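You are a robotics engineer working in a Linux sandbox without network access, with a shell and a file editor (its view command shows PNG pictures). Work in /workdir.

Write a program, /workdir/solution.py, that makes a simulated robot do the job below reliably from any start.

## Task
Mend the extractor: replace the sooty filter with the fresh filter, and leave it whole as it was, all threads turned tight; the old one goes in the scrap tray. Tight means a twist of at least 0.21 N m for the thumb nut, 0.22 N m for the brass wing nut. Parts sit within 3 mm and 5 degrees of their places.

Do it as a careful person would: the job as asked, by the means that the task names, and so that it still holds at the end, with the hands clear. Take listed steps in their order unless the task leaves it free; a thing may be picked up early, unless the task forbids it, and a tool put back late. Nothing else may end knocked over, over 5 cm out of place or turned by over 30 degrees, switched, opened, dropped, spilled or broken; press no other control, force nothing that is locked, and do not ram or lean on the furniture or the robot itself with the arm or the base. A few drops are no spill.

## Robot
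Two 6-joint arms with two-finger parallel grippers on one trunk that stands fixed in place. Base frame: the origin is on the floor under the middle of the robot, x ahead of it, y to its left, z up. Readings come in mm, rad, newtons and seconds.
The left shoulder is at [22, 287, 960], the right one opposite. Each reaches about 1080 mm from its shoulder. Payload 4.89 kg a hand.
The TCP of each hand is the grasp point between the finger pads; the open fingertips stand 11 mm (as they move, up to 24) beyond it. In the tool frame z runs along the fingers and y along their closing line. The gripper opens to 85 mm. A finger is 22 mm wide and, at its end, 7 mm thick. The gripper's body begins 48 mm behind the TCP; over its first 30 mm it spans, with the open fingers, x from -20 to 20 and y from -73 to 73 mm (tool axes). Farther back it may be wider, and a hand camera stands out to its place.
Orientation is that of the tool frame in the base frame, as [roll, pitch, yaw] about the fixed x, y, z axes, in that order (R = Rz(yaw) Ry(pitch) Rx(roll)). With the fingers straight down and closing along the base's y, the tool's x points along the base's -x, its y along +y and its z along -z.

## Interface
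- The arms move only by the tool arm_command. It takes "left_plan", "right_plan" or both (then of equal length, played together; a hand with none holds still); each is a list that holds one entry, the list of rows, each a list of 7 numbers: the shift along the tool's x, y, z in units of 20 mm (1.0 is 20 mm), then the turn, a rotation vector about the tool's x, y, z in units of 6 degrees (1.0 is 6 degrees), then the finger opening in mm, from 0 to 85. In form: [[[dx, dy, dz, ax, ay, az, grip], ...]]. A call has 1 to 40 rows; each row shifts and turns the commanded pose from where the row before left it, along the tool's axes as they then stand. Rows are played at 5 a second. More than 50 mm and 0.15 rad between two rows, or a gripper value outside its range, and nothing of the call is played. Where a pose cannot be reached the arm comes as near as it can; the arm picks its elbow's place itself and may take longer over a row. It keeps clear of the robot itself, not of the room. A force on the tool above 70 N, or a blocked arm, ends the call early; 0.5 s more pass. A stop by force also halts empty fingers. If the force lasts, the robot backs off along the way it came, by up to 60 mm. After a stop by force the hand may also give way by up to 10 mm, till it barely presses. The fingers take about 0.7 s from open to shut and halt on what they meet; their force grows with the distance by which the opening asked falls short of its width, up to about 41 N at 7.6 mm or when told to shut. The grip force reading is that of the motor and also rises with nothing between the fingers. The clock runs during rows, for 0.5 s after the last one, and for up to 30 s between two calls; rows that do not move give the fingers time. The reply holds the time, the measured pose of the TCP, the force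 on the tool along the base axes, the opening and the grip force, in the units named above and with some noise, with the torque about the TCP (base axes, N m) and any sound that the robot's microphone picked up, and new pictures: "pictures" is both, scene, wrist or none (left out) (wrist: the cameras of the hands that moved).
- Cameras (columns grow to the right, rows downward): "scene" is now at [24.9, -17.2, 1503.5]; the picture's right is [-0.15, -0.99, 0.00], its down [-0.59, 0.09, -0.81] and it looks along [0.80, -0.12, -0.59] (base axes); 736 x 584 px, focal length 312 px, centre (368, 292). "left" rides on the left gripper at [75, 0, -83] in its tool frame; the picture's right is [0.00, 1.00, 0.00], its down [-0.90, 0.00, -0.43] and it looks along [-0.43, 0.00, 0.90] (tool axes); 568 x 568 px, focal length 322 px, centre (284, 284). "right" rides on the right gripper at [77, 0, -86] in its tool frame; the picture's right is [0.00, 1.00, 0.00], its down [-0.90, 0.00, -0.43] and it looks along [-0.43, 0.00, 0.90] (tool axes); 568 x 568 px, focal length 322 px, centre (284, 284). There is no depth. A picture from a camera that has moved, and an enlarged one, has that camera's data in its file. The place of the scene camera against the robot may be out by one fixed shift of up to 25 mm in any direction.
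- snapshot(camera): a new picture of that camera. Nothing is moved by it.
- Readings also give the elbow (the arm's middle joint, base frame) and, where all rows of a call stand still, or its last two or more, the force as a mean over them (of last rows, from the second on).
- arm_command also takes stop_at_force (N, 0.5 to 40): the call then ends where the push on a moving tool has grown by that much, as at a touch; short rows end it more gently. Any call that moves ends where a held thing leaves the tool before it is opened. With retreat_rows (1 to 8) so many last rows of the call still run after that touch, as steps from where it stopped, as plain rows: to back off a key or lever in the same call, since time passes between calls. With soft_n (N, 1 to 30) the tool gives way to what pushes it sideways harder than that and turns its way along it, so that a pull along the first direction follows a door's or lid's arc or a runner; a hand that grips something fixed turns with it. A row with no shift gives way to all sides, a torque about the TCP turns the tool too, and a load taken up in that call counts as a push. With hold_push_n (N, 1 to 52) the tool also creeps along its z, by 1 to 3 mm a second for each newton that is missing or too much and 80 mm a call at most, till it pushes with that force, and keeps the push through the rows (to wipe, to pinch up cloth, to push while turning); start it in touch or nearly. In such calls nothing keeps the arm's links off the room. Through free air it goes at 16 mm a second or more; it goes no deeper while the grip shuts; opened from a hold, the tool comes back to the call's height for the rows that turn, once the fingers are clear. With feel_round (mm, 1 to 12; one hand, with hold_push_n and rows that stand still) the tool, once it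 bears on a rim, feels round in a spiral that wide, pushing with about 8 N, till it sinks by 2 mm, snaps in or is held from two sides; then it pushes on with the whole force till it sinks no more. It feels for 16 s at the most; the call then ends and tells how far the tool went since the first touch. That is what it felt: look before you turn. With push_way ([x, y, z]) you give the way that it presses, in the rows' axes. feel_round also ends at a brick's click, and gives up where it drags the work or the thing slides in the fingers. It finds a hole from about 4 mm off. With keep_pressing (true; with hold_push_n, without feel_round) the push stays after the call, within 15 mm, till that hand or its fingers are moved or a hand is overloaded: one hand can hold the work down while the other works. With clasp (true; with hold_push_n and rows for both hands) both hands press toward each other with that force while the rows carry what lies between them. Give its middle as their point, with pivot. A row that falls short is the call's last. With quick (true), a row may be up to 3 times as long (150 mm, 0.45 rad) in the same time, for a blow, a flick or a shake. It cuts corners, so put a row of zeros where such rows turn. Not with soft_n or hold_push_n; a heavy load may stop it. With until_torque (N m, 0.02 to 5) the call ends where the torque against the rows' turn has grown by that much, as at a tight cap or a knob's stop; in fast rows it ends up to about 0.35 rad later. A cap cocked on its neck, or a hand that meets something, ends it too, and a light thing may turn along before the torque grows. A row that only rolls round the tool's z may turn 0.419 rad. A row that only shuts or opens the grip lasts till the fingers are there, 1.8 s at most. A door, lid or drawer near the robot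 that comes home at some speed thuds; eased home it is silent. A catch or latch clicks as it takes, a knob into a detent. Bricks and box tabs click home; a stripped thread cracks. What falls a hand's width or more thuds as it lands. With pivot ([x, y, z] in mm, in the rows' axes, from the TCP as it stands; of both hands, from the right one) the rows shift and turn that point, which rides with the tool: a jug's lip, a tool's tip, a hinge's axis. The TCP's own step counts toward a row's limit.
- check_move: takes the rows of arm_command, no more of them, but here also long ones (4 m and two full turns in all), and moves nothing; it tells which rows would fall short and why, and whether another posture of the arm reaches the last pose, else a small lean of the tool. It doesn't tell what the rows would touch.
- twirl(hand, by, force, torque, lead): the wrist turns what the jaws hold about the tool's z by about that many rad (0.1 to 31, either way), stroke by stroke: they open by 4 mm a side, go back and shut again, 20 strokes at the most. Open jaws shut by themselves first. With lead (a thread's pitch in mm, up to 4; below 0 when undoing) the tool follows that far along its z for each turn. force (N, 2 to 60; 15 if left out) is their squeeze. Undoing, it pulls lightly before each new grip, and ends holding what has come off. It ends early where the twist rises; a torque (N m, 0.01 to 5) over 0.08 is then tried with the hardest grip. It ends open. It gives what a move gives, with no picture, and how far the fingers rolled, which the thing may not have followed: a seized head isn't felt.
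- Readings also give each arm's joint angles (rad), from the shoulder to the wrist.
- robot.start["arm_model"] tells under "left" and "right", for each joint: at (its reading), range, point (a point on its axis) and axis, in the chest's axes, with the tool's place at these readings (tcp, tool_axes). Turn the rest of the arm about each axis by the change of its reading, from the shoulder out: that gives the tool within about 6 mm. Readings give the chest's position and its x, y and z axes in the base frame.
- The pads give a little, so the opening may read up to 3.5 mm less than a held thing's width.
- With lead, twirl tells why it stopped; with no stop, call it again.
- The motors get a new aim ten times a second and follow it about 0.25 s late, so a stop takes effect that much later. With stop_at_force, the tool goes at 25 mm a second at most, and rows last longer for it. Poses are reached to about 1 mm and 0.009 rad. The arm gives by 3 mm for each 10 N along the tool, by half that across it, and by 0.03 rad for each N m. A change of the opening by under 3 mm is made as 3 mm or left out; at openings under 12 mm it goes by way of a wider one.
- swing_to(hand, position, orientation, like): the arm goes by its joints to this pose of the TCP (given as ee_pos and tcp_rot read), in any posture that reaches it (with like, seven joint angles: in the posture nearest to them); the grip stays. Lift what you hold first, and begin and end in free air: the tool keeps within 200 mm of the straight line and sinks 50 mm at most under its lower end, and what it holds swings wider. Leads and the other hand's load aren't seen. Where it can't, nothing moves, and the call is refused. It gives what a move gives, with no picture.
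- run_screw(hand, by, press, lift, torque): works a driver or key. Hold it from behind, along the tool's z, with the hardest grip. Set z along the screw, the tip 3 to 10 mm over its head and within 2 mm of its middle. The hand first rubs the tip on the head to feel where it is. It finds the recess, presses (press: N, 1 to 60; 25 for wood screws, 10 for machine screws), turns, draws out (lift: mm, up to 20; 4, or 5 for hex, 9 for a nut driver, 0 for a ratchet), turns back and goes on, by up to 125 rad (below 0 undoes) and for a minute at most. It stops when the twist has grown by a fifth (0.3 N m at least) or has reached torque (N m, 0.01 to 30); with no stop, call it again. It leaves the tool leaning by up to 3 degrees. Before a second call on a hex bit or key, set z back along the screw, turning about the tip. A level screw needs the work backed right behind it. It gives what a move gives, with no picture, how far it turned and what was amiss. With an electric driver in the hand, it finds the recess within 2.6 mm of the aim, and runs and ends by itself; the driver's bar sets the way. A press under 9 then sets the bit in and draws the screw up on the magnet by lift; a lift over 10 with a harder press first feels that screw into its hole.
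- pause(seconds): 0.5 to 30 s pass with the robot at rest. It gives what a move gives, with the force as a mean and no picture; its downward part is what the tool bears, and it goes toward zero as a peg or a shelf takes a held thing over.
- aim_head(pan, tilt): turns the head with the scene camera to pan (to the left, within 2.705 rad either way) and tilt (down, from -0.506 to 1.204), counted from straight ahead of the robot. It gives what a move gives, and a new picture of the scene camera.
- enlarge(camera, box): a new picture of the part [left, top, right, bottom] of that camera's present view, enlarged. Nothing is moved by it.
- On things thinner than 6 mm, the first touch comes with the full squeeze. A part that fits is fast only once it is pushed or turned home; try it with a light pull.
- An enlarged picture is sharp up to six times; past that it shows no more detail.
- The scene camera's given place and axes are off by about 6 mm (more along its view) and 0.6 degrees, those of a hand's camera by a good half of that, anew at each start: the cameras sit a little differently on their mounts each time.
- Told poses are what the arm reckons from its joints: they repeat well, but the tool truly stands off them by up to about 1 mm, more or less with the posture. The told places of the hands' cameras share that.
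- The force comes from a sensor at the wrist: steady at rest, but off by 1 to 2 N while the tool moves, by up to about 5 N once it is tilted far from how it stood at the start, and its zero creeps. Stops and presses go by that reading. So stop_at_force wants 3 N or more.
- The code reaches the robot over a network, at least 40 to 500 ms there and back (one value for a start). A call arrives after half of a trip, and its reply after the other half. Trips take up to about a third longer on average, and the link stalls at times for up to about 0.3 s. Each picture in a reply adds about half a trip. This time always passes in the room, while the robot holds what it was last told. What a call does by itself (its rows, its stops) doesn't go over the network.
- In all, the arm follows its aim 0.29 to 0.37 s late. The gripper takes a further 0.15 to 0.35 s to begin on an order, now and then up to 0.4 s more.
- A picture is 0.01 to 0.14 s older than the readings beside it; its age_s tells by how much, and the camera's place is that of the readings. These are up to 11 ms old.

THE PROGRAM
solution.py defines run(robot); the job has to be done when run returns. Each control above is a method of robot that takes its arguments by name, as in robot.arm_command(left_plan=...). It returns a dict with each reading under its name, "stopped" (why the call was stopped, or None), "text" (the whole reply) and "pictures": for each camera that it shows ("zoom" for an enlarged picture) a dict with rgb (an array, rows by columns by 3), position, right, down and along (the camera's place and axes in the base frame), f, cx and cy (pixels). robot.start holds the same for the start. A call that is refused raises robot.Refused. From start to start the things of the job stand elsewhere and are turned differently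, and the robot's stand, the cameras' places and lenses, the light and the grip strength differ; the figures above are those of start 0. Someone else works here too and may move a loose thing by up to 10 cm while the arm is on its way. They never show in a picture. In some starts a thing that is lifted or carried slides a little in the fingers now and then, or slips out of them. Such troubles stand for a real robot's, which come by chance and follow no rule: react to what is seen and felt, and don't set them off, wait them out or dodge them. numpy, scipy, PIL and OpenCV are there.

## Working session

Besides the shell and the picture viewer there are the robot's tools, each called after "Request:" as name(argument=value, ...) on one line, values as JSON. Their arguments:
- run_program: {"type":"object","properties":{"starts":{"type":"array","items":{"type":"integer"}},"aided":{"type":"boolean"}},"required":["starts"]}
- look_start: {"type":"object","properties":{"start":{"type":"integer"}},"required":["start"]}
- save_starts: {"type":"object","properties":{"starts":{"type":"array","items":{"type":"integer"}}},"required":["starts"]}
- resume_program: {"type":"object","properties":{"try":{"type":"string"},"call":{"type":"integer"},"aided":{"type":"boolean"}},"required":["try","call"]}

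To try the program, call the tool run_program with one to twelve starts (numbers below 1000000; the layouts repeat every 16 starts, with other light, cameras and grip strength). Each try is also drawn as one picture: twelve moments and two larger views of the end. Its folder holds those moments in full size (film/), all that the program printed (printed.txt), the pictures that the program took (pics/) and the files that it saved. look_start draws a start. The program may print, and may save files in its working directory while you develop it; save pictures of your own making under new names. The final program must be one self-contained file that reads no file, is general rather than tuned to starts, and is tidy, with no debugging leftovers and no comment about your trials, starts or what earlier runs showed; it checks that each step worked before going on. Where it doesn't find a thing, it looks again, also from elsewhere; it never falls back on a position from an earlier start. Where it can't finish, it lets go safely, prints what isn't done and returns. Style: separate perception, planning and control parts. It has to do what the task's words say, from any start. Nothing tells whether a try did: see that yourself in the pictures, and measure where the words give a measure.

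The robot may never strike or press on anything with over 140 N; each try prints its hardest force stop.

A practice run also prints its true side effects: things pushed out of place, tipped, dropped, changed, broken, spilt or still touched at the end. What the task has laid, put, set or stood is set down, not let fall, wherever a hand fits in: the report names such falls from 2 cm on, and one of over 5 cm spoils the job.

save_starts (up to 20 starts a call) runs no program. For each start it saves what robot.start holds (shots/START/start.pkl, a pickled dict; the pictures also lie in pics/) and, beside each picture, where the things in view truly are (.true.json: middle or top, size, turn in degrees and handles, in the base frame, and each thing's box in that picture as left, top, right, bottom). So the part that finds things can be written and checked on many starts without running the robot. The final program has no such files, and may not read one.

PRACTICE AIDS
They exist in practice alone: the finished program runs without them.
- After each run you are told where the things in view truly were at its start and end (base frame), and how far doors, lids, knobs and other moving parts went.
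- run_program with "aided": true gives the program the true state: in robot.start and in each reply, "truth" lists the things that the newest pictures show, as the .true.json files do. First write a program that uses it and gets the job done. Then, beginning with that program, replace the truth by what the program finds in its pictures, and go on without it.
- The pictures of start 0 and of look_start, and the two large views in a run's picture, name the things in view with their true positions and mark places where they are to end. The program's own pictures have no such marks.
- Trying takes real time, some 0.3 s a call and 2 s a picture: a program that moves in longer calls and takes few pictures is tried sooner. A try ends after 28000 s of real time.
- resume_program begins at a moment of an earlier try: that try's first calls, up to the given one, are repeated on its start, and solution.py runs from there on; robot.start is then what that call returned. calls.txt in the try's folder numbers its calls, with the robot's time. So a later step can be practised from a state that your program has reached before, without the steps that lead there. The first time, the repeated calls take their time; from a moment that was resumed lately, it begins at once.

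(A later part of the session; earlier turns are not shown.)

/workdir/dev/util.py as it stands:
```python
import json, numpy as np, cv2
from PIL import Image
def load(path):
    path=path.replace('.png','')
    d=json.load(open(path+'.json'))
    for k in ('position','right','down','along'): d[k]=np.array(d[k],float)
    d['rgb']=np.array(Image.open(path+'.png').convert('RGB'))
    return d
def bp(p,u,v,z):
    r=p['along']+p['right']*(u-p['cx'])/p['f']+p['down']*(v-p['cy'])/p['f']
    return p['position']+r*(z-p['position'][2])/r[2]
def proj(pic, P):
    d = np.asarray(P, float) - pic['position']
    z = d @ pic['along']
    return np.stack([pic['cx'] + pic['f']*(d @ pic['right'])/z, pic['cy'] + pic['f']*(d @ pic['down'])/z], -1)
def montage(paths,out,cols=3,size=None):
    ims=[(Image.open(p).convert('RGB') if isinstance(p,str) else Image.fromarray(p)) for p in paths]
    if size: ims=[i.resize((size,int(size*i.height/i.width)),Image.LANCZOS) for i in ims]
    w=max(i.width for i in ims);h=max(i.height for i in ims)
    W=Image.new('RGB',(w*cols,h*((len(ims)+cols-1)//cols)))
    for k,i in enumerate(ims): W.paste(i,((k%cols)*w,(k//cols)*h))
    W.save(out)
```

```bash
cd /workdir; cat dev/mc4.py; echo -------; cat dev/mock.py; echo ------; cat dev/furn.py; echo -----; cat /tmp/resume508.py
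```

```text
"""The old filter lies in the tray"""
import sys
seeds4=eval(sys.argv[1]); sys.argv[1]='[]'
from mc3 import *
import mc3
def run4(seed):
    rng=np.random.default_rng(seed); run=RUNS[rng.integers(len(RUNS))]; k=5
    out.clear(); t=time.time()
    job=Job(type('r',(),{'Refused':KeyError})()); G.update(rng=rng,job=job,true={},slips=0)
    w,S=restore(run,ST[run][k]); job.world=job.hands.world=w
    for side,a in job.hands.arms.items(): a.pose=a.aim=home(side)
    step,part=job.plan_steps()[k]; cur[0]=part; flag='ok'
    while True:
        yaw=rng.integers(4)*np.pi/2+rng.normal()*0.2; T=w.tray.pose@upright((*rng.uniform(-20,20,2),4),yaw)@FILTER.resting(np.pi/2)
        if w.tray.distance(apply(T,FILTER.skin)+Z).min()>0: break
    way=np.cross(T[:3,2],Z)*rng.choice([-1,1])
    while w.tray.distance(apply(shifted(T,way),FILTER.skin)+Z).min()>0 and rng.random()<0.985: T=shifted(T,way)
    part.pose,part.state=T,'fallen'; out.append('%s y%.0f'%(apply(inverse(w.tray.pose),part.middle).round(),yaw/DEG))
    try: job.insist(step,part); job.leave()
    except Trouble: flag='FAIL'
    s=' '.join(out).replace('Trying again: ','').replace('the sooty filter had to be moved to a better place first.','MV').replace('no hand can take the sooty filter to its place.','NH')
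    s=re.sub(r'(.{8,}? )\1+',r'\1* ',s+' ')
    print(seed,run[9:],'LEFT' if 'stays' in s else flag,'%.0fs'%(time.time()-t),s[:230],flush=True)
for s in seeds4: run4(s)
-------
import lib
from lib import *
import time, sys
C={0:(698,-38),5:(698,-38),6:(698,-38),8:(698,-38),12:(698,-38),1:(698,33),15:(698,33),2:(627,33),9:(627,33),3:(769,33),4:(769,33),11:(769,33),7:(769,104),10:(663,-2),13:(627,-38),14:(733,68)}
F=[(37,-163),(75,-154),(62,-204),(166,-104),(64,-190),(-47,-177),(73,-153),(87,-125),(176,-196),(182,10),(-1,-124),(186,-88),(198,-7),(178,-78),(205,66),(20,-163)]
out=[]
def tl(T): return 'h%.0f l%.0f'%(head_of(T)/DEG%360,np.degrees(np.arcsin(-T[2,0])))
def init(s,robot,side):
    s.side=side; s.opening=s.last_opening=85; s.part=s.load=None; s.pose=s.aim=home(side); s.width=85; s.camera=type('c',(),{'arm':s})()
def play(s,poses,opening=None,**k):
    s.opening=s.opening if opening is None else opening; s.last_opening=s.opening or s.last_opening
    bad=~np.isfinite(postures(s.side,np.array(poses),0.1)[0])
    if bad.any(): out.append('[UNREACH %s]'%sys._getframe(1).f_code.co_name)
    s.pose=s.aim=poses[-1]; s.width=s.opening or cur[0].kind.width
Arm.__init__=init; Arm.play=play
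def lower(s,tool,catch,depth):
    h=0 if depth==7 else s.part.kind.lead
    s.play([shifted(tool,h*Z)]); return h
Arm.lower=lower
lib.look_at=lambda cam,body,others,radius=10: body.pose
lib.look_at_load=lambda cam,load,m: load.pose
Camera.__init__=lambda s,*a: None
def undo(s):
    s.nut.pose=shifted(s.nut.pose,7.5*Z); s.nut.raised=7.5; s.angle=s.window.width
    s.expected_yaw=s.window.start+s.angle+10*DEG
    s.arm.play([s.tool(s.angle)],0); s.comes_off(); out.append('U(%s W%.0f %s)'%(s.arm.side[0],s.window.width/DEG,tl(s.arm.pose).split()[1]))
def do_up(s):
    s.nut.pose=shifted(s.nut.pose,-7.5*Z); s.nut.raised=0; s.angle=s.window.width*float(sys.argv[2]) if len(sys.argv)>2 else s.window.width
    y=yaw_of(s.nut.pose)
    s.arm.play([s.tool(s.angle)],0); out.append('T(%s W%.0f %s a%.0f hold%.0f)'%(s.arm.side[0],s.window.width/DEG,tl(s.arm.pose).split()[1],s.window.wing_angle(y)/DEG,min(map(s.window.hold,y-SEATING))/DEG))
Turner.undo=undo; Turner.do_up=do_up
cur=[None]
_rel=Hands.release
def rel(s,arm,state,T):
    out.append('%s %s %s'%(arm.side[0],tl(arm.pose),apply(inverse(s.world.housing.pose),place_of(T))[:2].round().astype(int) if state=='loose' else '')); _rel(s,arm,state,T)
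Hands.release=rel
lib.print=lambda *a: out.append('<<%s>>'%a[0]) if 'tight' not in a[0] and 'replaced' not in a[0] else None
def bench(frame,f,ta):
    B=Bench.__new__(Bench); B.frame=frame
    xs,ys=np.meshgrid(*[np.arange(-500,500,4.)+2]*2)
    top=((xs>-305)&(xs<370)&(ys>-262)&(ys<-80))|((xs>150)&(xs<280)&(ys>-100)&(ys<-20))
    for t in np.linspace(0,1,8): top&=np.hypot(xs-f[0]-t*90,ys-f[1]-t*70)>40
    B.rooms=cv2.distanceTransform(top.astype(np.uint8),cv2.DIST_L2,5)*4
    return B
def run_one(L,f=None):
    out.clear(); t=time.time()
    job=Job(type('r',(),{'Refused':KeyError})())
    def survey():
        w=job.world=job.hands.world=World(upright((*C[L],900),-45*DEG)); fr=w.housing.pose
        w.tray=Body(TRAY,fr@pose((-182 if L==5 else -215,0,0))); w.bench=bench(fr,F[L],0)
        w.new_filter.pose=fr@pose((*(f or F[L]),0)); w.new_filter.state='loose'
        job.reserved=[Body(COWL,parking_goals(w,w.cowl).poses[0])]
    job.survey=survey
    ins=job.insist
    def insist(step,part):
        cur[0]=part; out.append('|'+step.__name__[0]+':'+part.name[:3]); ins(step,part)
    job.insist=insist
    job.do()
    print(L,C[L],' '.join(out),'%.0fs'%(time.time()-t),flush=True)
if __name__=='__main__':
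    for L in eval(sys.argv[1]): run_one(L)
------
import sys; sys.path.insert(0,'/workdir/dev')
from refit import *
C={0:(698,-38),5:(698,-38),6:(698,-38),8:(698,-38),12:(698,-38),1:(698,33),15:(698,33),2:(627,33),9:(627,33),3:(769,33),4:(769,33),11:(769,33),7:(769,104),10:(663,-2),13:(627,-38),14:(733,68)}
def V(run,c):
    b=picmap(run)[c]; d=json.load(open(b+'.json')); return View(dict(d,rgb=cv2.imread(b+'.png'))), upright((*C[int(run.split('start')[1])%16],900),-45*DEG)
def back(v,fr,px,z=0):
    ray=v.camera[:3,:3]@np.r_[(np.array(px)-v.centre)/v.focal,1]; return apply(inverse(fr),v.eye+ray*(900+z-v.eye[2])/ray[2])
def wire(im,v,fr,solid,col=(0,255,0),k=1):
    for pts,_ in solid.contours(apply(inverse(fr),v.eye),3):
        W=apply(fr,pts); ok=apply(inverse(v.camera),W)[:,2]>20
        for u,w in v.project(W[ok])[0]*k:
            if 0<u<im.shape[1] and 0<w<im.shape[0]: cv2.circle(im,(int(u),int(w)),1,col,-1)
-----

_init=Job.__init__
def _jinit(s,robot):
    st=dict(robot.pause(seconds=0.5)); st['pictures']={c:robot.snapshot(camera=c)['pictures'][c] for c in('left','right','scene')}
    robot.start=st; _init(s,robot)
Job.__init__=_jinit
def _survey(s):
    hands=s.hands
    world=s.world=hands.world=World(upright((698,-38,900),-45*DEG))
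    world.tray=Body(TRAY,upright((544,115,900),-46*DEG))
    for p,(x,y,a) in zip((*world.wing_nuts,world.cowl,world.thumb_nut,world.lid,world.new_filter),((682.2,-252.5,14),(431.3,29.2,-15),(527.2,-126.4,-44.7),(751.9,-323.1,0),(639.3,-210.5,0),(833,-182,0))):
        p.pose,p.state=upright((x,y,900),a*DEG),'loose'
    world.old_filter.pose,world.old_filter.state=upright((580,80,1080)),'lost'
    for arm in hands.arms.values():
        if arm.is_home: hands.travel(arm,viewpoints(world,arm.side,world.housing.middle,350)[0],85)
        _log('calib',arm.side,arm.camera.calibrate(),arm.camera.shift); hands.rest(arm)
    world.bench=Bench.__new__(Bench); world.bench.frame=world.housing.pose; world.bench.rooms=_pickle.loads(_zl.decompress(_b64.b64decode(_ROOMS)))
    hands.recover()
Job.survey=_survey
_ps=Job.plan_steps
Job.plan_steps=lambda s:_ps(s)[5:]
import base64 as _b64, zlib as _zl
_ROOMS="eJztnX+InEWax99OzhxyCQiCbCSwAbnZE6IrjiwIcukpIeAlE8WAXESIa3RUiD9IRyHHcrajFxXHPWVmVzMGjeiOJ7p6OkE3q5gJSvY8x6irrGZdNK7ejN7mdu90/9E/Nvd86503U11d76/ut7venvl+4HHG7nTP+1bV96mq56mqt/5XP7kzCBk57cZbbrh559lbtt60/Zqzb7hl247rf7h9+w93jo0s37L9mq033Vjbsf2WrTvGRsdGTtL/cmzkr2+8Ovwno2Prg38Zu7By1dhdY5eO/d36yvpv13+7a+y6pSMnXb1j583X4ENLhs4bu+fu8P2lI5ULxjZu3PgPxwX9n/XBjrGr7lH3v7M0IIQQQgghhBBCCCGEEEIIIYQQQgghhBBCCCGEEEIIIYQQQgghhBBCCCGEEEIIIYQQQgghhBBCCCGEEEIIIYQQQgghhBBCCCGEEEIIIYQQQgghhBBCCCGEEEIIIYQQQgghhBBCCCGEEEIIIYQQQgghhBBCCCGEEEIIIYQQQgghhBBCCCGEEEIIIYQQQgghhBBCCCHdoF4tzhYrRZahbyMLh/l67e+flJ/BQLsWfo/vNurHiipD37aY67DRFgr6XnTdLhlfLvXbL79XWzZ8Ht8TeGqfvq2IMvRti70OLVsAhP1PWKdVqdsNA3v6h+T3esuGz+N7fLdVX1ZEGfq2xV6HjbYQCPty+G/UbWVwl9TvyMD4zKNyf3tzGz6Hz+N7fLdVX9ZuGfo21qFtC4FozF7V9xTW8TMDbw/tl/+fym34HD5fGZzw3l59Ge69nTL0baxD2xYCjToP72tqYOnsr+Xn0dyGzy0Zn5Y2csh7e/VluHeUQatl6NvKWIe273GNOTo3jloIuHWO+n5n8jjuUWU1/Puls19JWR+TMp/x3l59Ge4dZYCyyFuGvq1sdXjt5DTi/k5d2zGEzsVFFgLxOg903Z+S2ZaML1fDtZNVZXCZqvct9d5mfRnuHWWAskCZ5ClD31aGOoSvebh/pkHjQ0O7mnRt5wQ6l+dYCNSrQarOV2eyJeOrpI2slDZymrSRU723WV+Ge0cZoCxQJlnLrwzmsw6Hhpap8+rfaI1j7oCxuqlxV67PzPF3cN3CAgBllEXn5yTa8NT3pY2skTZypgoG+6SNnOG9zfoyfe9SBigLXSZSNmnlVwbzVYcbq6eJvk/WGo/G6tF8HGN1U+PutTtmW+6ELQT0fWTUeTXWhqfWShu5QNrI+dJGfiBtpN97u/Vl+t6lDFAWukykbJLKrizW7TqET8H4AXMF11g9mo9jrN6ocZIfXW45dH6J04anLpb62qDqtYukjayTNnKh93bry/S9owykLFAmKJu4ciuTdbMO4UswbsAcAfEAxP5cY3VoPJxzo43Wq16l0tPossup8yubbHhqi7SRK6SNbJY2cpm0kU3e260v0/eOMpCyQJmgbFxlVjbrWh2KD8F4AXMDxAEQ80N8H7k811g9aJiHk9bQZde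Czm9usOGpm1Qwvk3ayPVSf0PSRrZ6b7e+TN87ygBlIWWiy8YqrzJaN+oQvgPjBMwJMP9HrC/MT8zofD3y4+6xOoy0ji6/FnVeP2HDU7dJG/mRtJGd0kZulbqreW+3vkzfO8oAZSFlosvGKKuyWufrEO0G7QftCO0J7QrtC+3s6Fy72zvXDqscqxeKLsc2dH63turRu6Rt7FJT+++U9nGHqo7e7r3d+jLcO8oAZYEy0WUzV05ltk7WIXwGxget9+ekPXQZtqnz+6WN/Ku0kR9LGxmRertX2sg93tutN73IvaMMUBYoE102UkZlt07VIXxGRcYHFZkLVGTeX5H5eUXm55WM8/PmXBrJjy63AnT+oLSRn0obGZN6HZU28oD3dutNL3LvKAOUBcpEl03wUOmtE3V4UHzGQRkfDMtcYFjm/cO1zWIXZY6322tjOF9vFV1ebetct5XBR6SN7JE28rC0kd3e2603vci9owxQFiiT6tFH5fW9pTd9nQXWYUV8RkXGBzIOl/76R2LbdDwfuTvk6dPy5/Za10bN16teZdNz6PIqRufSVqb2PyFt5HFpI495b7fe9CL3jjJAWQSDE6KfJ+X1fyu96euU6y2iDgfEZwzI+GBA5gIDMu9HjA/xfOTukKfHmhysv7suOMO5Hs61dyXSPOftraDLqjCdo73U+56WNvKU93brTS9y7yiDqf3PiG6eFf08J6//e+lNX6dcL6673Tq8vfaY2G6xB8TuEbtdLZndLnaV2KXqi7516vDQ+WrfxBo1PvNdHY+L1rfba18Rm4s0H43lA/bpOdFlVajOdZsZfd57u/WmF7n3et+k6GWf6OZF0c9L8vovSm/6OuV6cd24/lbr8OCyp8UeF3tYbFTsXrE71PCKW9V1g9erjfddoc5762J1+ooL9XqZmZEz1fT0qgatR3tZon3wdnwuoM5zosuqcJ37brNe9TK6X9rsy6KXV6Qdvyr6OSCvT5Xe9HXK9eK6cf24j7z3XhnfJ/aM2BNie8TGxEbUn8/fpQ5P3qb2fb1djfcP6TV3Q5Mb1Iav16pz+/sbtI4xfLQPnvm2otBl1SGd+2+7XvQyelDa62uil9dFN4dEP7+S1/+j9KavU64X143rx33kue+Bs14Ve1HsWbEJsUek335Qfe+GB6Tvvlet+Pmdeh3OzJGb1PTKreqFzZeph3Zf1KB1jOExXw/37aP9cf1MMejy6qDO/bffrutl9A3RyZuil2nRzWHRz9vy+julN32dcr24blw/7iPrPd8+9SuxA2IviT2ndlz5lLo2eFxdvnePGqz+VOfm++v3qL7Vd6hz6zvVd6a2qb8c39KgdYzhMV/nOrlOoMur9P15r/aRRfuI6ui78v578v778v5v5P0P5PUPCzH9XfKd+G78DfytrD7i4KY3xA7KuPyX6snRfTI2f1bd996TMj5/TNVOfVjG6GNq86Yfi57vUmtHb1dXD93aoHWM4bketpN0Uuec8xbtz1x+oF57V00te0/GxO+r6lm/kf70A9HcEVWZ/a067/SPoZVMVj36iXznx/Ldv5O/8ZH8rSOpvgFWmf21+vOuaTXbd0j99tAB9dbQfrmeSTU58YyaWDehds88qkZ27Va39Y2q7YdG1DVDuxq0znXv3aBTOmcMuxP+zOUH6rU3RFdvis6nReeHRedvi87f1fr73i8/OKH3yuzv1cA/fS7f84XTqkdn5Ttn5Ls/l7/xmfytT1N9A74Xf+P0y99VK779T7mG19XX578qc/CX1JGdz8s8/Gl1YP8T0mc/on72zYMyRn/ghNbD9nMzdd4VOqHz4q1Xc9JF+zOXH6jXDorOX9MaGzjrkJ4rYxyNPjZJ79cOfqnuW/1H+d7/1VY9+if5zj/Kdx+Tv/EH+VtfxvqEyC7/n9+rwft+p8cR/W+9rfpueEOtXPGaWv7zV9TxDS+qr449p/5r5Cn14ZrH1ZvTe7TWw/ZyN3XeVYrWeWesV9eYFe3PXH6gXsM4+WXR+Ss65o14GObKGEcn6R0arU/NNugW2obGoXVoXmt/zg/YBh+Bz9eu/FQNBR+pzXvfVxuqh9VaGWOcWz+o/nb1yzIu36f+5spnZR7+pK5DrKXFunnskQn39bW7jy0ykkyROu+c9eqa8aL9mcsP1GvP6/kwctfIayHmjXhYmt7RDzfN0WWsjjE7xu4Yw2MsX699Kd//B/Ejx6Tfhrb/pKY2/Z98z1dqYvSY2t0/o0be+0TdVjuitp/6nrpmclr946ZDav3XB9Tf6/HHpL5m3BfqEHtksB+u3X1swYnzWKnzdIrSeWetV/eAFe3PXH6gXntKdPi0Xp+C3DXyWoh5J+kd82mMtZti7qNHdAwOsTjE5BCbq9c+le//THT+uXxmRvfhBzd9KTr/bxn/H1M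HxAe8MPG5+tm6j9VDMx+oe3e9q/657011cP/rYq+I7RN7RuwJsT1iY23vY4v2tnDNTFaK0HnnrVf3dBftz1x+ALkrrDPFGjSsT0HuOk3viJlhPt2UQ3fk7erST08t+0h0jnn4x6LzT+R7Pm2Y53+480v15srP1KviHyryucrgYbFDYq+KvSj2rNiE2CNt72OL9rZwDWwe2tV5d6xXz2gp2p+5/EC9tluvJcc6U6xBw/qUJL0j94WYHWJmWfL3aXm7E3F8GedjDAD/gM8iH4BYIeIImGNg/AHfhOvGvaEesT4uaGO/KvvzrLSj8+5Zr565VrQ/c/kB7AnDfhGsJcc60zS9I7+N3JdrXWs7eTv08RjvYywAP4HvQF4AMUPEEzDXwDgEPgrXr8+nkvrEuZNY715v+fwJajydVnXeXevVM1SL9mcuP4B9n9gThv0iWEuepHesU0PMDvlt1z6VdvJ2UR+PcT/GBPAX+K6kOBzuFfWKc6TznvfMs2Xy0IrOu2+9eiZ60f7M5Qewtxv7PrEnLE3vWIuKdWpYw+Lad9pq3s7s4zHHx/gfYwP4DXwn8gSdyauRbOTVuR/r1WecFO3PXH4A5zdgbzf2fSbpHXtKELPDWlSsU3OdI9Fq3s7s48OYHub7mAv8Ys6H4Pv3qjCeeL/iOpluk0fn/qxXn1lWtD9z+QGc0YLzG9L0jn1j2FOC9eZx50K1krez+3i9/pU6LxlZde7XevUZpEX7M5cfwDlMOKMlSe/Y/42YHfaNYU9J3DmPreTtzD4+iuVT52UjXedleJZ5Lz9TvEh/5vIDOGstTe844wH7v7E39DYdB3Of25w3b2f38VEsH2vcqfMykaxzxDwRDwl0mfuzMCazTOdawrNG/PodX/7M5QdwnmKS3nFWE2J2OOMB+7+TnsOQN29n9vFmLB/7WLDGnXG4shCvc+QukddAWYe692e4BlwLrglrJwLPfqdTlubPbD+Ac5HT9I7z2HBWE85xwb7vpOcq5cnb2X28GcvHXjXsY0nLq/E5Ld0iSefz522Gr/mz8MzPaX1Nvn2OT39m+4HwLLV4veNcVcTscB4bznTA2Q5Jz0nMk7cz+3g7lo/9qNirFp0dW/T6du5lyYtb59CUeX52+Lo/wzXgWnBNvn2OT39m+4E0vePsZJzJhLOZcEZT2nOPs+bt7D7ejOXjXAnsObfPgi9qfTv3srRCs84jfdvPw/Bp4dxsRF+Tb5/j05+ZfiA84zxe7/pMRRkH44xFnLUIrUNP6N91bg45ugz5e1dcz+zj7Vg+zo7BuRKuZ7sU/ZwW7mXJSqPOUYZ2OUZ+06fhGnAtvv2Nb39m+oE0veOMZJyVjDOToXX06+gzkZPTuTnk6DLk7+24nt3H27F8nBmDs2OSntWW9pwW7k0tmlDn8IkoO/tZVs3zID8W1mW/d3/j25+ZfiBJ7+gHEbPDsw+gdZ2Lk75S5+JkDoz/1zm6DPl7O65n9vF2LB9nv+EMuCzPXjWf09LqGvf5NkKNJ1OvwheGZVZ1PpuyOa7ZfQuvwa+v6Yal+bPID6TpHWNdPMMIWo/6dYyH9dy9dqbWkc7R5czb2X28HcvH+Y7QepZnqfPsqG4Tjd2DEj9r2q+fKYs/i/xAkt4xj8V8FlqP+vX5GN0qPR5GX+la/5SWtzP7eFcsP9K63k87uCs1hxdwrUwXsdsZfaQ/svmBJL0jVgWtm/36fIxuuZ7zxq1/Ssrb2X28HcuPtI45t95PK+P5LDk86twHLLtyk6x3xKigdbNfj+bs0G/0fMK49U9JeTuzj3fF8iOt6xgd9tPmyeFR54Q4cOs9jJ/O9+vmnB36tZ83nDVvZ/fxdizf1DpidDpWlzOHR50TEse83qF1u1+P5uyRfvEzaf1TXN7O7OPtWL6pdcTnYDpW10IOjzonJAnd5hv6dXPOHukXP5PWP7nienYfb8byTa1H8bkwD9daDi/Ufzf2suSJjxJSFhr7dXPOburXXh+RJW9n9vFmLN/WehSfC/NwreXwIh+Qfy+LuzwatZo9r2EZISWjec5u6te1PiJIyNvZfXwUy7e13pCDE922ksOz/UDWvSyu9R2mjqP3zdfyrbsipIw0t/V5/catj3DH9UwfEc35XVo3c3DQZys5PNd+/LS9LGn+ynzfdU/2vMVthJSZZv2mr4+I9xFxWjfjc6a28+bwgpg9+dH32HtZ7HXurvlH4zp49xglfX8RIb1C3rhSo4+I07odnzO1nSeHl7Yv3/4ee99aXDzRfD8u5pC+X5iQxUC81u34nK3trDm8NK35PQuBkMVCs9bt+FyY+2rUdtYcXprWsp6FgPeLPy+BkMWEO28X9e1hfrtZ22lz6Kx6y3IWQphbL/q8BEIWG+61tnZfmieHl1VvWc5CCNcEFn5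eAiGLkOb4nN2X5snh5bG0sxDwfvHnJRCymGnOvyVru/nzxeuO2iSkeNL6UkLIwoLaJoQQQgghhBBCCCGEEEIIIYQQQgghhBBCCCGEEEIIIYQQQgghhBBCCGkPnllGyMIh/mzDIPEsREJIuUk//9Q8UzX5HFVCSPnI9qxe83kGceeixz8HnBDiF63L1Gf1ms8ncj3nJPw8fAV1TrLAdtI95p9zEPbP8c8bM5836HpuWfh8hOXs00kC9vyQ8Z3uMN+Xh/3ySOzzQ83nB9vPIcXn8Hn26SSZsL0Fc/PDoCm+QzpDs85D3TY/D7wyOKOfJ24/VxxaD59f6OrTzbqj317czI8do/mhGd+h1jtJ47gdWoVmoV1oGJqWf6Rg9b6lqjK4TA3XTtY/35k8rrUOn2D36c1xuSKfk5KWw+dYsJw09ilmfKdZ66y74onv06Fj6FnqQHR+quj7NNH5SrWxeprWO/yA2afj2cRmXM4cmyU/98y8Flc9u/N+Sc9F5PyvbERj9qrWN9qL2Wbi+gc+Y7Io0vt0aBr6Dgb75OeZasn4KgXtR336tZPTqJuGuJz9nPC455jafb79WlzeL+05x43vsS34p1HniO1GbSapf0iz4p9Lu5B9Snyfjrk4xunoy68LzlD7Jtbon+jTz6ufLPaNnr9D61Fczs69BTHPJXf1+a56tp97jM/bfsTO80fvce5XFpp1jvhuWv/Q7rPoi7T4MWKv+IHmPh1xd8TUEX/D3Bz9N7Q9PvNdNTNypv6JsfzQ0DKt9SguB99g5t7MvJydi3P1+a56NnP6Ud7P9iN2nj/6fuYAyoJb52n9Q5Ll8QntWtIa0N6aK7rrAX01xu4Yo6P/hranp1dpreMn/h+v4338O1Pv8BNmXs7MxcX1+a56NnP6Ud7P9iN2nj/M/9fn7oc6909S+4rvH+Isr09o1+LWgAYx49DyjiGb4yRhuYc5NugX/Tb6b1Pr6NfRz6O/xzw+0ns43p8ZMPNyWfp8Vz3bOf0ol2/6EdOfhL/vpc5LRXI/Etc/xFken9Cuxa0BjRuHljtXmLxmBuMr1ImpdWg8mq8jNmfqHXN6jPcDIy+Xpc931bNdp41r8xpz/fAn4dhhguv0SkW8zuX12P4hzvL4hHYtbg1o3DjUnSssC8lrYBEvMbWOsTp0DY0PT31f9D2vd8TmEbeDLwiCU7Th9yx9vvmaK45vX5fth/B5V04/YJ/umWSdx/UPLsvrE9o11xrQuHGonSsMStnu5vt0czyC6za1bubVwxzbGnV46PwTekfuDTm4et8ZUi+rtWXt8/FaUl7evK44P2R+lmP3spCsc/QFrv7BZXl8Qrtm+pQs49CoXyr3WNKdqza17sqrQ9fDNeh8rdTBBfr3YPAHUgf9UlbnaMva56Pu4vrkKM4xH/dw+6Gw7XCOXi7SdV5GM31K2jg0HE/2ylhyPi8QjePT8urou6HrYHCdlMsGVa9dpH+v910oZVXVBh+Q1Ofba2+S5tiRL3L5oXmtU+flIl7nqPOgg31yO2au9847Di13n26SnldHHwytou+Grut9m0Tnm0XDl+nfg+ASbcNTF6sv+tY5+/xwPLDSuZbWrVO3HzK1zlhc2XDr3N4vVTYz92+l+aO0PR/lXr+fZby1em58Xp3T9ZWi4SHR8Nbwd7GN912hlsxeqvVu9vnhOKBPjwuSxuyBsz+O1zr3zJaNxnZkxlA7HS9vx8z92HnidnZsqTG/3q02OD82T7OW+nPRd72vpi0IbtZ23eD1ovOrROdbRMtXzP27C+c+d8bc92D8kzcv5p5fRGtqGIsrC6HOzf1qrvNMymZx5zFkMdf6/c6PKxu1G2Rc05t3fo7xOvpyaFvrfPBW6bt3quEVt4rOt4vOb5rr4y+Z6//PmRsPnDI3/jk6kH9u3eiPzDWyXP9aFpr3n7vOJyubteuP7HXenWmHbm3HnfXoMjumnRRvx1hcz83nxup63I7xe+16FYxv0xr/ztS2Dug8utfmPS/cz1ImorF7vjbo04rwR53fV+Uu1zzX7spRu/LniK1h3h3F3WA6Dod4nGgfY3WM2f9yfIt6YfNlamhyQwd03uzPuD+1TLQ2pvRpRfijzu6Tjh8n5RmLxK19tdfDIY4e5dAi03k15Nekn4cP0DG42UvVQ7svUhu+XqvH+tG62dbn5833bbal3thDtBjJHiPyaUX5o861w/i4R57YghlvtPeyYH27zoWLzqP1MKbpdTKiZYzpdS5NfAFya9D4uf39Tftg8sfbs5QBtU3aoUi/0Znrc50TE+WWs+YK7PxhtDc1OkMK4/Zobatteg3MiTNoQn+AtTLQfty+1t5aU0RIGWjs012xNDP3n7auL/r39hqhuDWDtj8I17yu0WP1pHMqemONMCFlIXntahR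Py7pOP+r/s64Rsv1BOD5flencqfLv+SGkTCSf85hn3519zkPauN/2B416Tz9Hsrx7eAkpI43j96hPz7uPPorPZ43j2TE8c46f9VxoapyQrLj79Lzn4sTpPktOzo7ZZ9l/So0TkpfmPFvcmp24c+7yrhFKOvcl1HparpwaJyQf7udb5Tm3NojRfdqawbhzX3geBCGdIOzTg6DxeZVB6pqd1tYI8dwXQnxga7XVNTv51gwmnT/Fc9wI6STd0NK83l05/DAez3VvhCwM3PH+KI/HdW+ELBQa4/1RPJ7nQBCykGgcv/McCEIWKjwHgpDFQWM8nudAELLQobYJIYQQQgghhBBCCCGEEEIIIYQQQgghhBBCCCGEEEIIIYQQQgghhBBCCCGEEEIIIYQQQgghhBBCCCGEEEIIIYQQQgghhBBCCCGEEEIIIYQQQgghhBBCCCGEEEIIIYQQQgghhBBCCCGEEEIIIYQQQgghhBBCCCGEEEIIIYQQQgghhBBCCCGEEEIIIYQQQgghhBBCepWfnDT3y9iOsavO/n8cT0u1"
```

```bash
cd /workdir; cat dev/mc2.py | head -120; echo ----; cat dev/mc3.py; ls runs | tail -30; ls runs/055_start522 | head; tail -20 runs/055_start522/printed.txt
```

```text
"""Monte Carlo dry runs with parts that slip out, tumble, and are moved; poses are seen with small errors"""
import sys
seeds=eval(sys.argv[1]); sys.argv=sys.argv[:1]
from mock import *
import mock, re
RUNS=[os.path.basename(r) for r in sorted(glob.glob('/workdir/runs/041_start*')+glob.glob('/workdir/runs/044_start*'))]
G={}
def on_bench(w,pts):
    ab=apply(inverse(w.housing.pose),pts)
    return ab[:,1].min()>-262 and ab[:,0].min()>-320 and ab[:,0].max()<370 and ab[:,1].max()<130
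def landing(w,part,at):
    rng=G['rng']; sh=part.shape
    for n in range(400):
        rests=((0,0),*part.kind.tumble.rests)
        tilt,roll=rests[0] if rng.random()<0.35 else rests[1+rng.integers(len(rests)-1)]
        xy=at[:2]+rng.normal(size=2)*(20+n/3)
        for level in (DECK,TRAY_FLOOR,0):
            T=upright((*xy,w.bench_height+level),rng.uniform(0,2*np.pi))@sh.resting(tilt*DEG,roll*DEG)
            pts=apply(T,sh.skin)
            if level and not any(o.distance(np.array([[*xy,w.bench_height+level-1.5]])).min()<0.5 for o in (w.housing,w.tray)): continue
            if level==DECK and (sh.size>40 or rng.random()<0.7): continue
            if on_bench(w,pts) and all(o.distance(pts+Z).min()>0.2 and Body(sh,T).distance(apply(o.pose,o.shape.skin)-Z).min()>0.2 for o in [*w.things(but=part),*w.zones()]): return T
    raise KeyError('no landing')
def _loc(s,part,arm):
    w=s.world
    for cam in s.vantages(arm,np.append(part.middle[:2],w.bench_height+DECK/2),200):
        if G['rng'].random()<0.25: continue
        part.pose=G['true'].pop(part) if part in G['true'] else upright((*part.middle[:2],w.bench_height),yaw_of(part.pose)) if tilt_of(part.pose)<72*DEG else part.pose
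        part.state='fallen' if part.is_tipped or part.bottom>w.bench_height+2 else 'loose'
        out.append('{AT %s t%.0f}'%(apply(inverse(w.housing.pose),part.middle).round(),tilt_of(part.pose)/DEG)); return
    raise Trouble('nowhere')
Hands.locate=_loc
def _find(s,body,arm,radius,name):
    for cam in s.vantages(arm,body.middle,radius):
        if G['rng'].random()<0.25: continue
        return body.pose
    raise Trouble('nowhere '+name)
Hands.find=_find
def _look(cam,body,others,radius=10):
    who=sys._getframe(1).f_code.co_name
    if who=='confirm' and not isinstance(body,Part) and G['rng'].random()<0.08: out.append('{BLIND}'); return None
    return shifted(body.pose,G['rng'].normal(size=3)*(.8,.8,0))
lib.look_at=_look
_play=Arm.play
def play(s,poses,opening=None,**k):
    rng=G['rng']
    if s.part and G['slips']>0 and s.part in G['victims'] and rng.random()<0.15 and sys._getframe(1).f_code.co_name!='comes_off':
        G['slips']-=1; poses=poses[:1+rng.integers(len(poses))]
        _play(s,poses,opening,**k); s.width=0
        part=s.let_go_of('lost'); G['true'][part]=landing(G['job'].world,part,part.middle)
        out.append('{SLIP}'); raise Trouble('slip')
    return _play(s,poses,opening,**k)
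Arm.play=play
def run_mc(seed):
    rng=np.random.default_rng(seed); run=RUNS[seed%len(RUNS)]
    first=min(int(re.findall(r'state_(\d+)',f)[0]) for f in glob.glob(f'/workdir/runs/{run}/state_*.pkl'))
    out.clear(); t=time.time()
    job=Job(type('r',(),{'Refused':KeyError})()); G.update(rng=rng,job=job,true={},slips=2,victims=[])
    def survey():
        w,_=restore(run,first); job.world=job.hands.world=w
        w.place_housing(swung(shifted(w.housing.pose,rng.normal(size=3)*(2,2,.5)),place_of(w.housing.pose),rng.normal()*DEG))
        job.reserved=[Body(COWL,parking_goals(w,w.cowl).poses[0])]
        G['victims']=[w.parts[k] for k in rng.choice(7,3,replace=False)]
    job.survey=survey
    ins=job.insist; done=[0]
    def insist(step,part):
        cur[0]=part; out.append('|'+step.__name__[0]+':'+part.name[:3]); ins(step,part); done[0]+=1
    job.insist=insist
    try: job.do()
    except Exception as e:
        import traceback; out.append('<<CRASH %s>>'%traceback.format_exc()[-400:])
    s=' '.join(out)
    flag='FAIL' if 'CRASH' in s or done[0]<12 else 'unreach' if 'UNREACH' in s else 'away' if any(gap_between(a.pose,home(a.side))>20 for a in job.hands.arms.values()) else 'ok'
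    last=s.split('|')[-1]
    last=re.sub(r'(<<[^>]*>> )\1+',r'\1* ',last.replace('Trying again: ',''))
    print(seed,run[4:],flag,'%.0fs'%(time.time()-t),'slips',2-G['slips'],'retries',s.count('<<'),last[:420] if flag=='FAIL' else re.findall(r'\[UNREACH[^\]]*\]',s) if flag!='ok' else '',flush=True)
    if flag=='FAIL':
        w=job.world
        pickle.dump(dict(housing=w.housing.pose,tray=w.tray.pose,rooms=w.bench.rooms,frame=w.bench.frame,parts=[(p.pose,p.state,p.raised,p.twist) for p in w.parts],arms={k:(a.pose,a.part and a.part.name,a.load and a.load.pose) for k,a in job.hands.arms.items()}),open(f'/workdir/runs/mc/state_{seed}.pkl','wb'))
if __name__=='__main__':
    os.makedirs('/workdir/runs/mc',exist_ok=True)
    for s in seeds: run_mc(s)
----
"""One step with a slip, from saved states"""
import sys
seeds3=eval(sys.argv[1]); sys.argv[1]='[]'
from mc2 import *
import mc2
def states(run):
    found=[]
    for l in open(f'/workdir/runs/{run}/log.txt'):
        m=re.match(r'\s*[\d.]+ #(\d+) === ',l)
        if m: found.append(int(m.group(1)))
    return found
ST={r:states(r) for r in RUNS}; RUNS=[r for r in RUNS if len(ST[r])==12]
def play(s,poses,opening=None,**k):
    rng=G['rng']; fr=sys._getframe(1); who=fr.f_code.co_name
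    if who=='follow': who=fr.f_back.f_code.co_name
    if s.part and G['slips']>0 and who!='comes_off' and rng.random()<{'travel':0.7,'pick':0.2}.get(who,0.1):
        G['slips']-=1; poses=poses[:1+rng.integers(len(poses))]
        mc2._play(s,poses,opening,**k); s.width=0
        part=s.let_go_of('lost'); w=G['job'].world
        if w.is_over_seat(part,part.pose) and part.bottom<w.seat_of(part)[2,3]+part.kind.rise+3: T=shifted(pose(place_of(w.seat_of(part)),part.pose[:3,:3] if not part.is_tipped else np.eye(3)),part.kind.lead*Z); part.raised=part.kind.lead
        else: T=landing(w,part,part.middle)
        G['true'][part]=T
        out.append('{SLIP %s}'%who); raise Trouble('slip')
    return mc2._play(s,poses,opening,**k)
Arm.play=play
def run3(seed):
    rng=np.random.default_rng(seed); run=RUNS[rng.integers(len(RUNS))]; k=rng.integers(12)
    out.clear(); t=time.time()
    job=Job(type('r',(),{'Refused':KeyError})()); G.update(rng=rng,job=job,true={},slips=1)
    w,S=restore(run,ST[run][k]); job.world=job.hands.world=w
    for side,a in job.hands.arms.items(): a.pose=a.aim=S['arms'][side][0]
    if k<2: job.reserved=[Body(COWL,parking_goals(w,w.cowl).poses[0])]
    step,part=job.plan_steps()[k]; cur[0]=part; flag='ok'
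    try: job.insist(step,part); job.leave()
    except Trouble: flag='FAIL'
    except Exception as e:
        import traceback; out.append('<<CRASH %s>>'%traceback.format_exc()[-400:]); flag='CRASH'
    s=' '.join(out)
    if flag=='ok': flag='unreach' if 'UNREACH' in s else 'away' if not all(a.is_home for a in job.hands.arms.values()) else 'ok' if 'SLIP' in s else 'noslip'
    s=s.replace('Trying again: ','').replace('<<slip.>> ','').replace('no hand could take the %s straight to its place.'%part.name,'NH')
    s=re.sub(r'(.{8,}? )\1+',r'\1* ',s+' ')
    print(seed,run[9:],flag,'%.0fs'%(time.time()-t),step.__name__,part.name.replace(' ','_'),s[:300],flush=True)
    if flag in('FAIL','away'):
        pickle.dump(dict(housing=w.housing.pose,tray=w.tray.pose,rooms=w.bench.rooms,frame=w.bench.frame,parts=[(p.pose,p.state,p.raised,p.twist) for p in w.parts],arms={k:(a.pose,a.part and a.part.name,a.load and a.load.pose) for k,a in job.hands.arms.items()}),open(f'/workdir/runs/mc/state_{seed}.pkl','wb'))
if __name__=='__main__':
    for s in seeds3: run3(s)
051_start405
051_start407
051_start410
052_start407
053_start500
053_start501
053_start502
053_start503
053_start504
053_start505
053_start506
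053_start507
053_start508
053_start509
053_start510
053_start511
054_start508
055_start512
055_start513
055_start514
055_start515
055_start516
055_start517
055_start518
055_start519
055_start520
055_start521
055_start522
055_start523
mc
calls.txt
film
film.png
pics
printed.txt
solution.py
Trying again: no hand can take the thumb nut to its place.
Trying again: no hand can take the thumb nut to its place.
Trying again: no hand can take the thumb nut to its place.
Trying again: no hand can take the thumb nut to its place.
Trying again: no hand can take the thumb nut to its place.
Trying again: no hand can take the thumb nut to its place.
Trying again: no hand can take the thumb nut to its place.
Trying again: no hand can take the thumb nut to its place.
Trying again: no hand can take the thumb nut to its place.
Stopped: no hand can take the thumb nut to its place. Not done: tighten the thumb nut, fit the cowl, tighten the left wing nut, tighten the right wing nut.
```

View /workdir/start0/pics/000_scene.png

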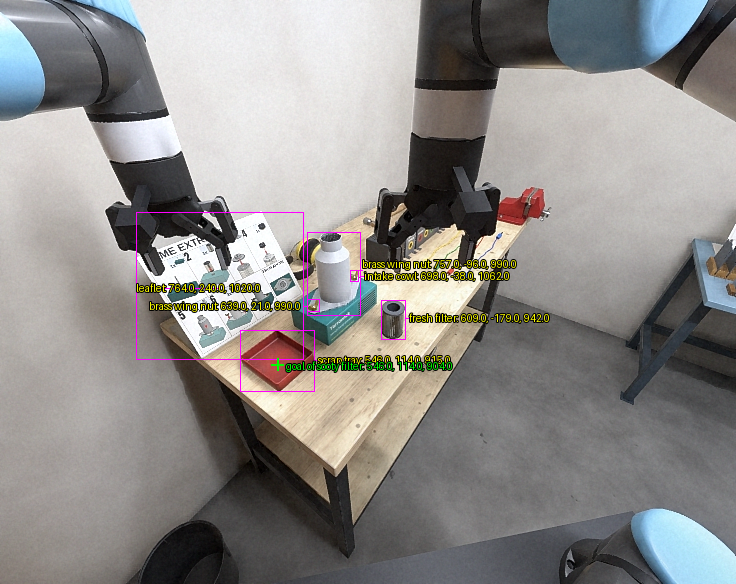

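```bash
cd /workdir; grep -n "zones()\|KEEP_OUT" src/*; cat dev/sub.py; cat dev/lib.py | head -40; grep -n "def restore" -A25 dev/*.py | head -50
```

```text
src/p1_geometry.py:293:KEEP_OUT = [Shape([box(*extent)]) for extent in (
src/p1_geometry.py:413:        return [Body(shape, self.housing.pose) for shape in KEEP_OUT]
src/p1_geometry.py:416:        return [*self.things(but), *self.zones(), Body(BENCH_TOP, self.housing.pose)]
src/p3_planning.py:281:                      for bodies in ([*world.things(but=part), *world.zones()], [*world.poor_places, *reserved]))
def sub(f,*pairs):
    f='/workdir/'+f
    s=open(f).read()
    for a,b in pairs:
        assert s.count(a)>=1,(f,a)
        s=s.replace(a,b)
    open(f,'w').write(s)
def between(f,a,b,new):
    f='/workdir/'+f
    s=open(f).read(); i=s.index(a); j=s.index(b,i) if b else len(s)
    open(f,'w').write(s[:i]+new+s[j:])
import sys, json, glob, os
sys.path.insert(0,'/workdir/dev')
for _f in sorted(glob.glob('/workdir/src/p*.py')): exec(compile(open(_f).read(),_f,'exec'))
from util import load, montage
np.set_printoptions(precision=2,suppress=True,linewidth=200)
def draw(view, bodies, others=(), img=None, col=(0,255,0), k=1):
    img=cv2.resize(view.rgb,None,fx=k,fy=k,interpolation=cv2.INTER_CUBIC) if img is None else img
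    for b in bodies:
        P,_=outline(b,view,others)
        for u,v in view.project(apply(b.pose,P))[0]*k: cv2.circle(img,(int((u-.5)*16),int((v-.5)*16)),14,col,-1,cv2.LINE_AA,4)
    return img
def desc(T): return '%s yaw %.1f tilt %.1f'%(T[:3,3].round(2),yaw_of(T)/DEG,tilt_of(T)/DEG)
import pickle
SH={'extractor housing':HOUSING,'intake cowl':COWL,'filter':FILTER,'filter lid':LID,'thumb nut':THUMB_NUT,'brass wing nut':WING_NUT,'scrap tray':TRAY,'pads':OPEN_PADS}
def fits(run):
    F=pickle.load(open(f'/workdir/runs/{run}/fits.pkl','rb'))
    pics=sorted(glob.glob(f'/workdir/runs/{run}/pics/*.json'))
    return F
def picture_of(run,f):
    """the saved picture whose told camera matches"""
    best=None
    for j in sorted(glob.glob(f'/workdir/runs/{run}/pics/*.json')):
        if 'true' in j: continue
        n=int(os.path.basename(j).split('_')[0])
        if n<=f['call']+f.get('skip',0): best=j
    return best[:-5]
def restore(run,call):
    S=pickle.load(open(f'/workdir/runs/{run}/state_{call}.pkl','rb'))
    w=World(S['housing']); w.tray=Body(TRAY,S['tray']); w.bench=Bench.__new__(Bench); w.bench.rooms=S['rooms']; w.bench.frame=S['frame']
    for p,v in zip(w.parts,S['parts']): p.pose,p.state,p.raised,p.twist=v
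    return w,S
def tl(T): return '%s h%.0f l%.0f'%(T[:3,3].round(),head_of(T)/DEG%360,np.degrees(np.arcsin(-T[2,0])))
def picture_of(run,f):
    F=fits(run); calls=sorted({g['call'] for g in F})
    best=None
    for j in sorted(glob.glob(f'/workdir/runs/{run}/pics/*.json')):
        if 'true' in j or '/000_' in j: continue
        d=json.load(open(j)); n=int(os.path.basename(j).split('_')[0])
        e=np.linalg.norm(camera_of(d)[:3,:3]-f['camera'][:3,:3])*100+np.linalg.norm(np.array(d['position'])-f['camera'][:3,3])*0.1
        px=View(dict(d,rgb=np.zeros((10,10,3))),f['camera']).project(apply(f['guesses'][0],SH[f['name']].middle))[0]
dev/lib.py:27:def restore(run,call):
dev/lib.py-28-    S=pickle.load(open(f'/workdir/runs/{run}/state_{call}.pkl','rb'))
dev/lib.py-29-    w=World(S['housing']); w.tray=Body(TRAY,S['tray']); w.bench=Bench.__new__(Bench); w.bench.rooms=S['rooms']; w.bench.frame=S['frame']
dev/lib.py-30-    for p,v in zip(w.parts,S['parts']): p.pose,p.state,p.raised,p.twist=v
dev/lib.py-31-    return w,S
dev/lib.py-32-def tl(T): return '%s h%.0f l%.0f'%(T[:3,3].round(),head_of(T)/DEG%360,np.degrees(np.arcsin(-T[2,0])))
dev/lib.py-33-def picture_of(run,f):
dev/lib.py-34-    F=fits(run); calls=sorted({g['call'] for g in F})
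dev/lib.py-35-    best=None
dev/lib.py-36-    for j in sorted(glob.glob(f'/workdir/runs/{run}/pics/*.json')):
dev/lib.py-37-        if 'true' in j or '/000_' in j: continue
dev/lib.py-38-        d=json.load(open(j)); n=int(os.path.basename(j).split('_')[0])
dev/lib.py-39-        e=np.linalg.norm(camera_of(d)[:3,:3]-f['camera'][:3,:3])*100+np.linalg.norm(np.array(d['position'])-f['camera'][:3,3])*0.1
dev/lib.py-40-        px=View(dict(d,rgb=np.zeros((10,10,3))),f['camera']).project(apply(f['guesses'][0],SH[f['name']].middle))[0]
dev/lib.py-41-        e+=np.linalg.norm(px-284)/300
dev/lib.py-42-        if best is None or e<best[0]: best=e,j
dev/lib.py-43-    return best[1][:-5]
```

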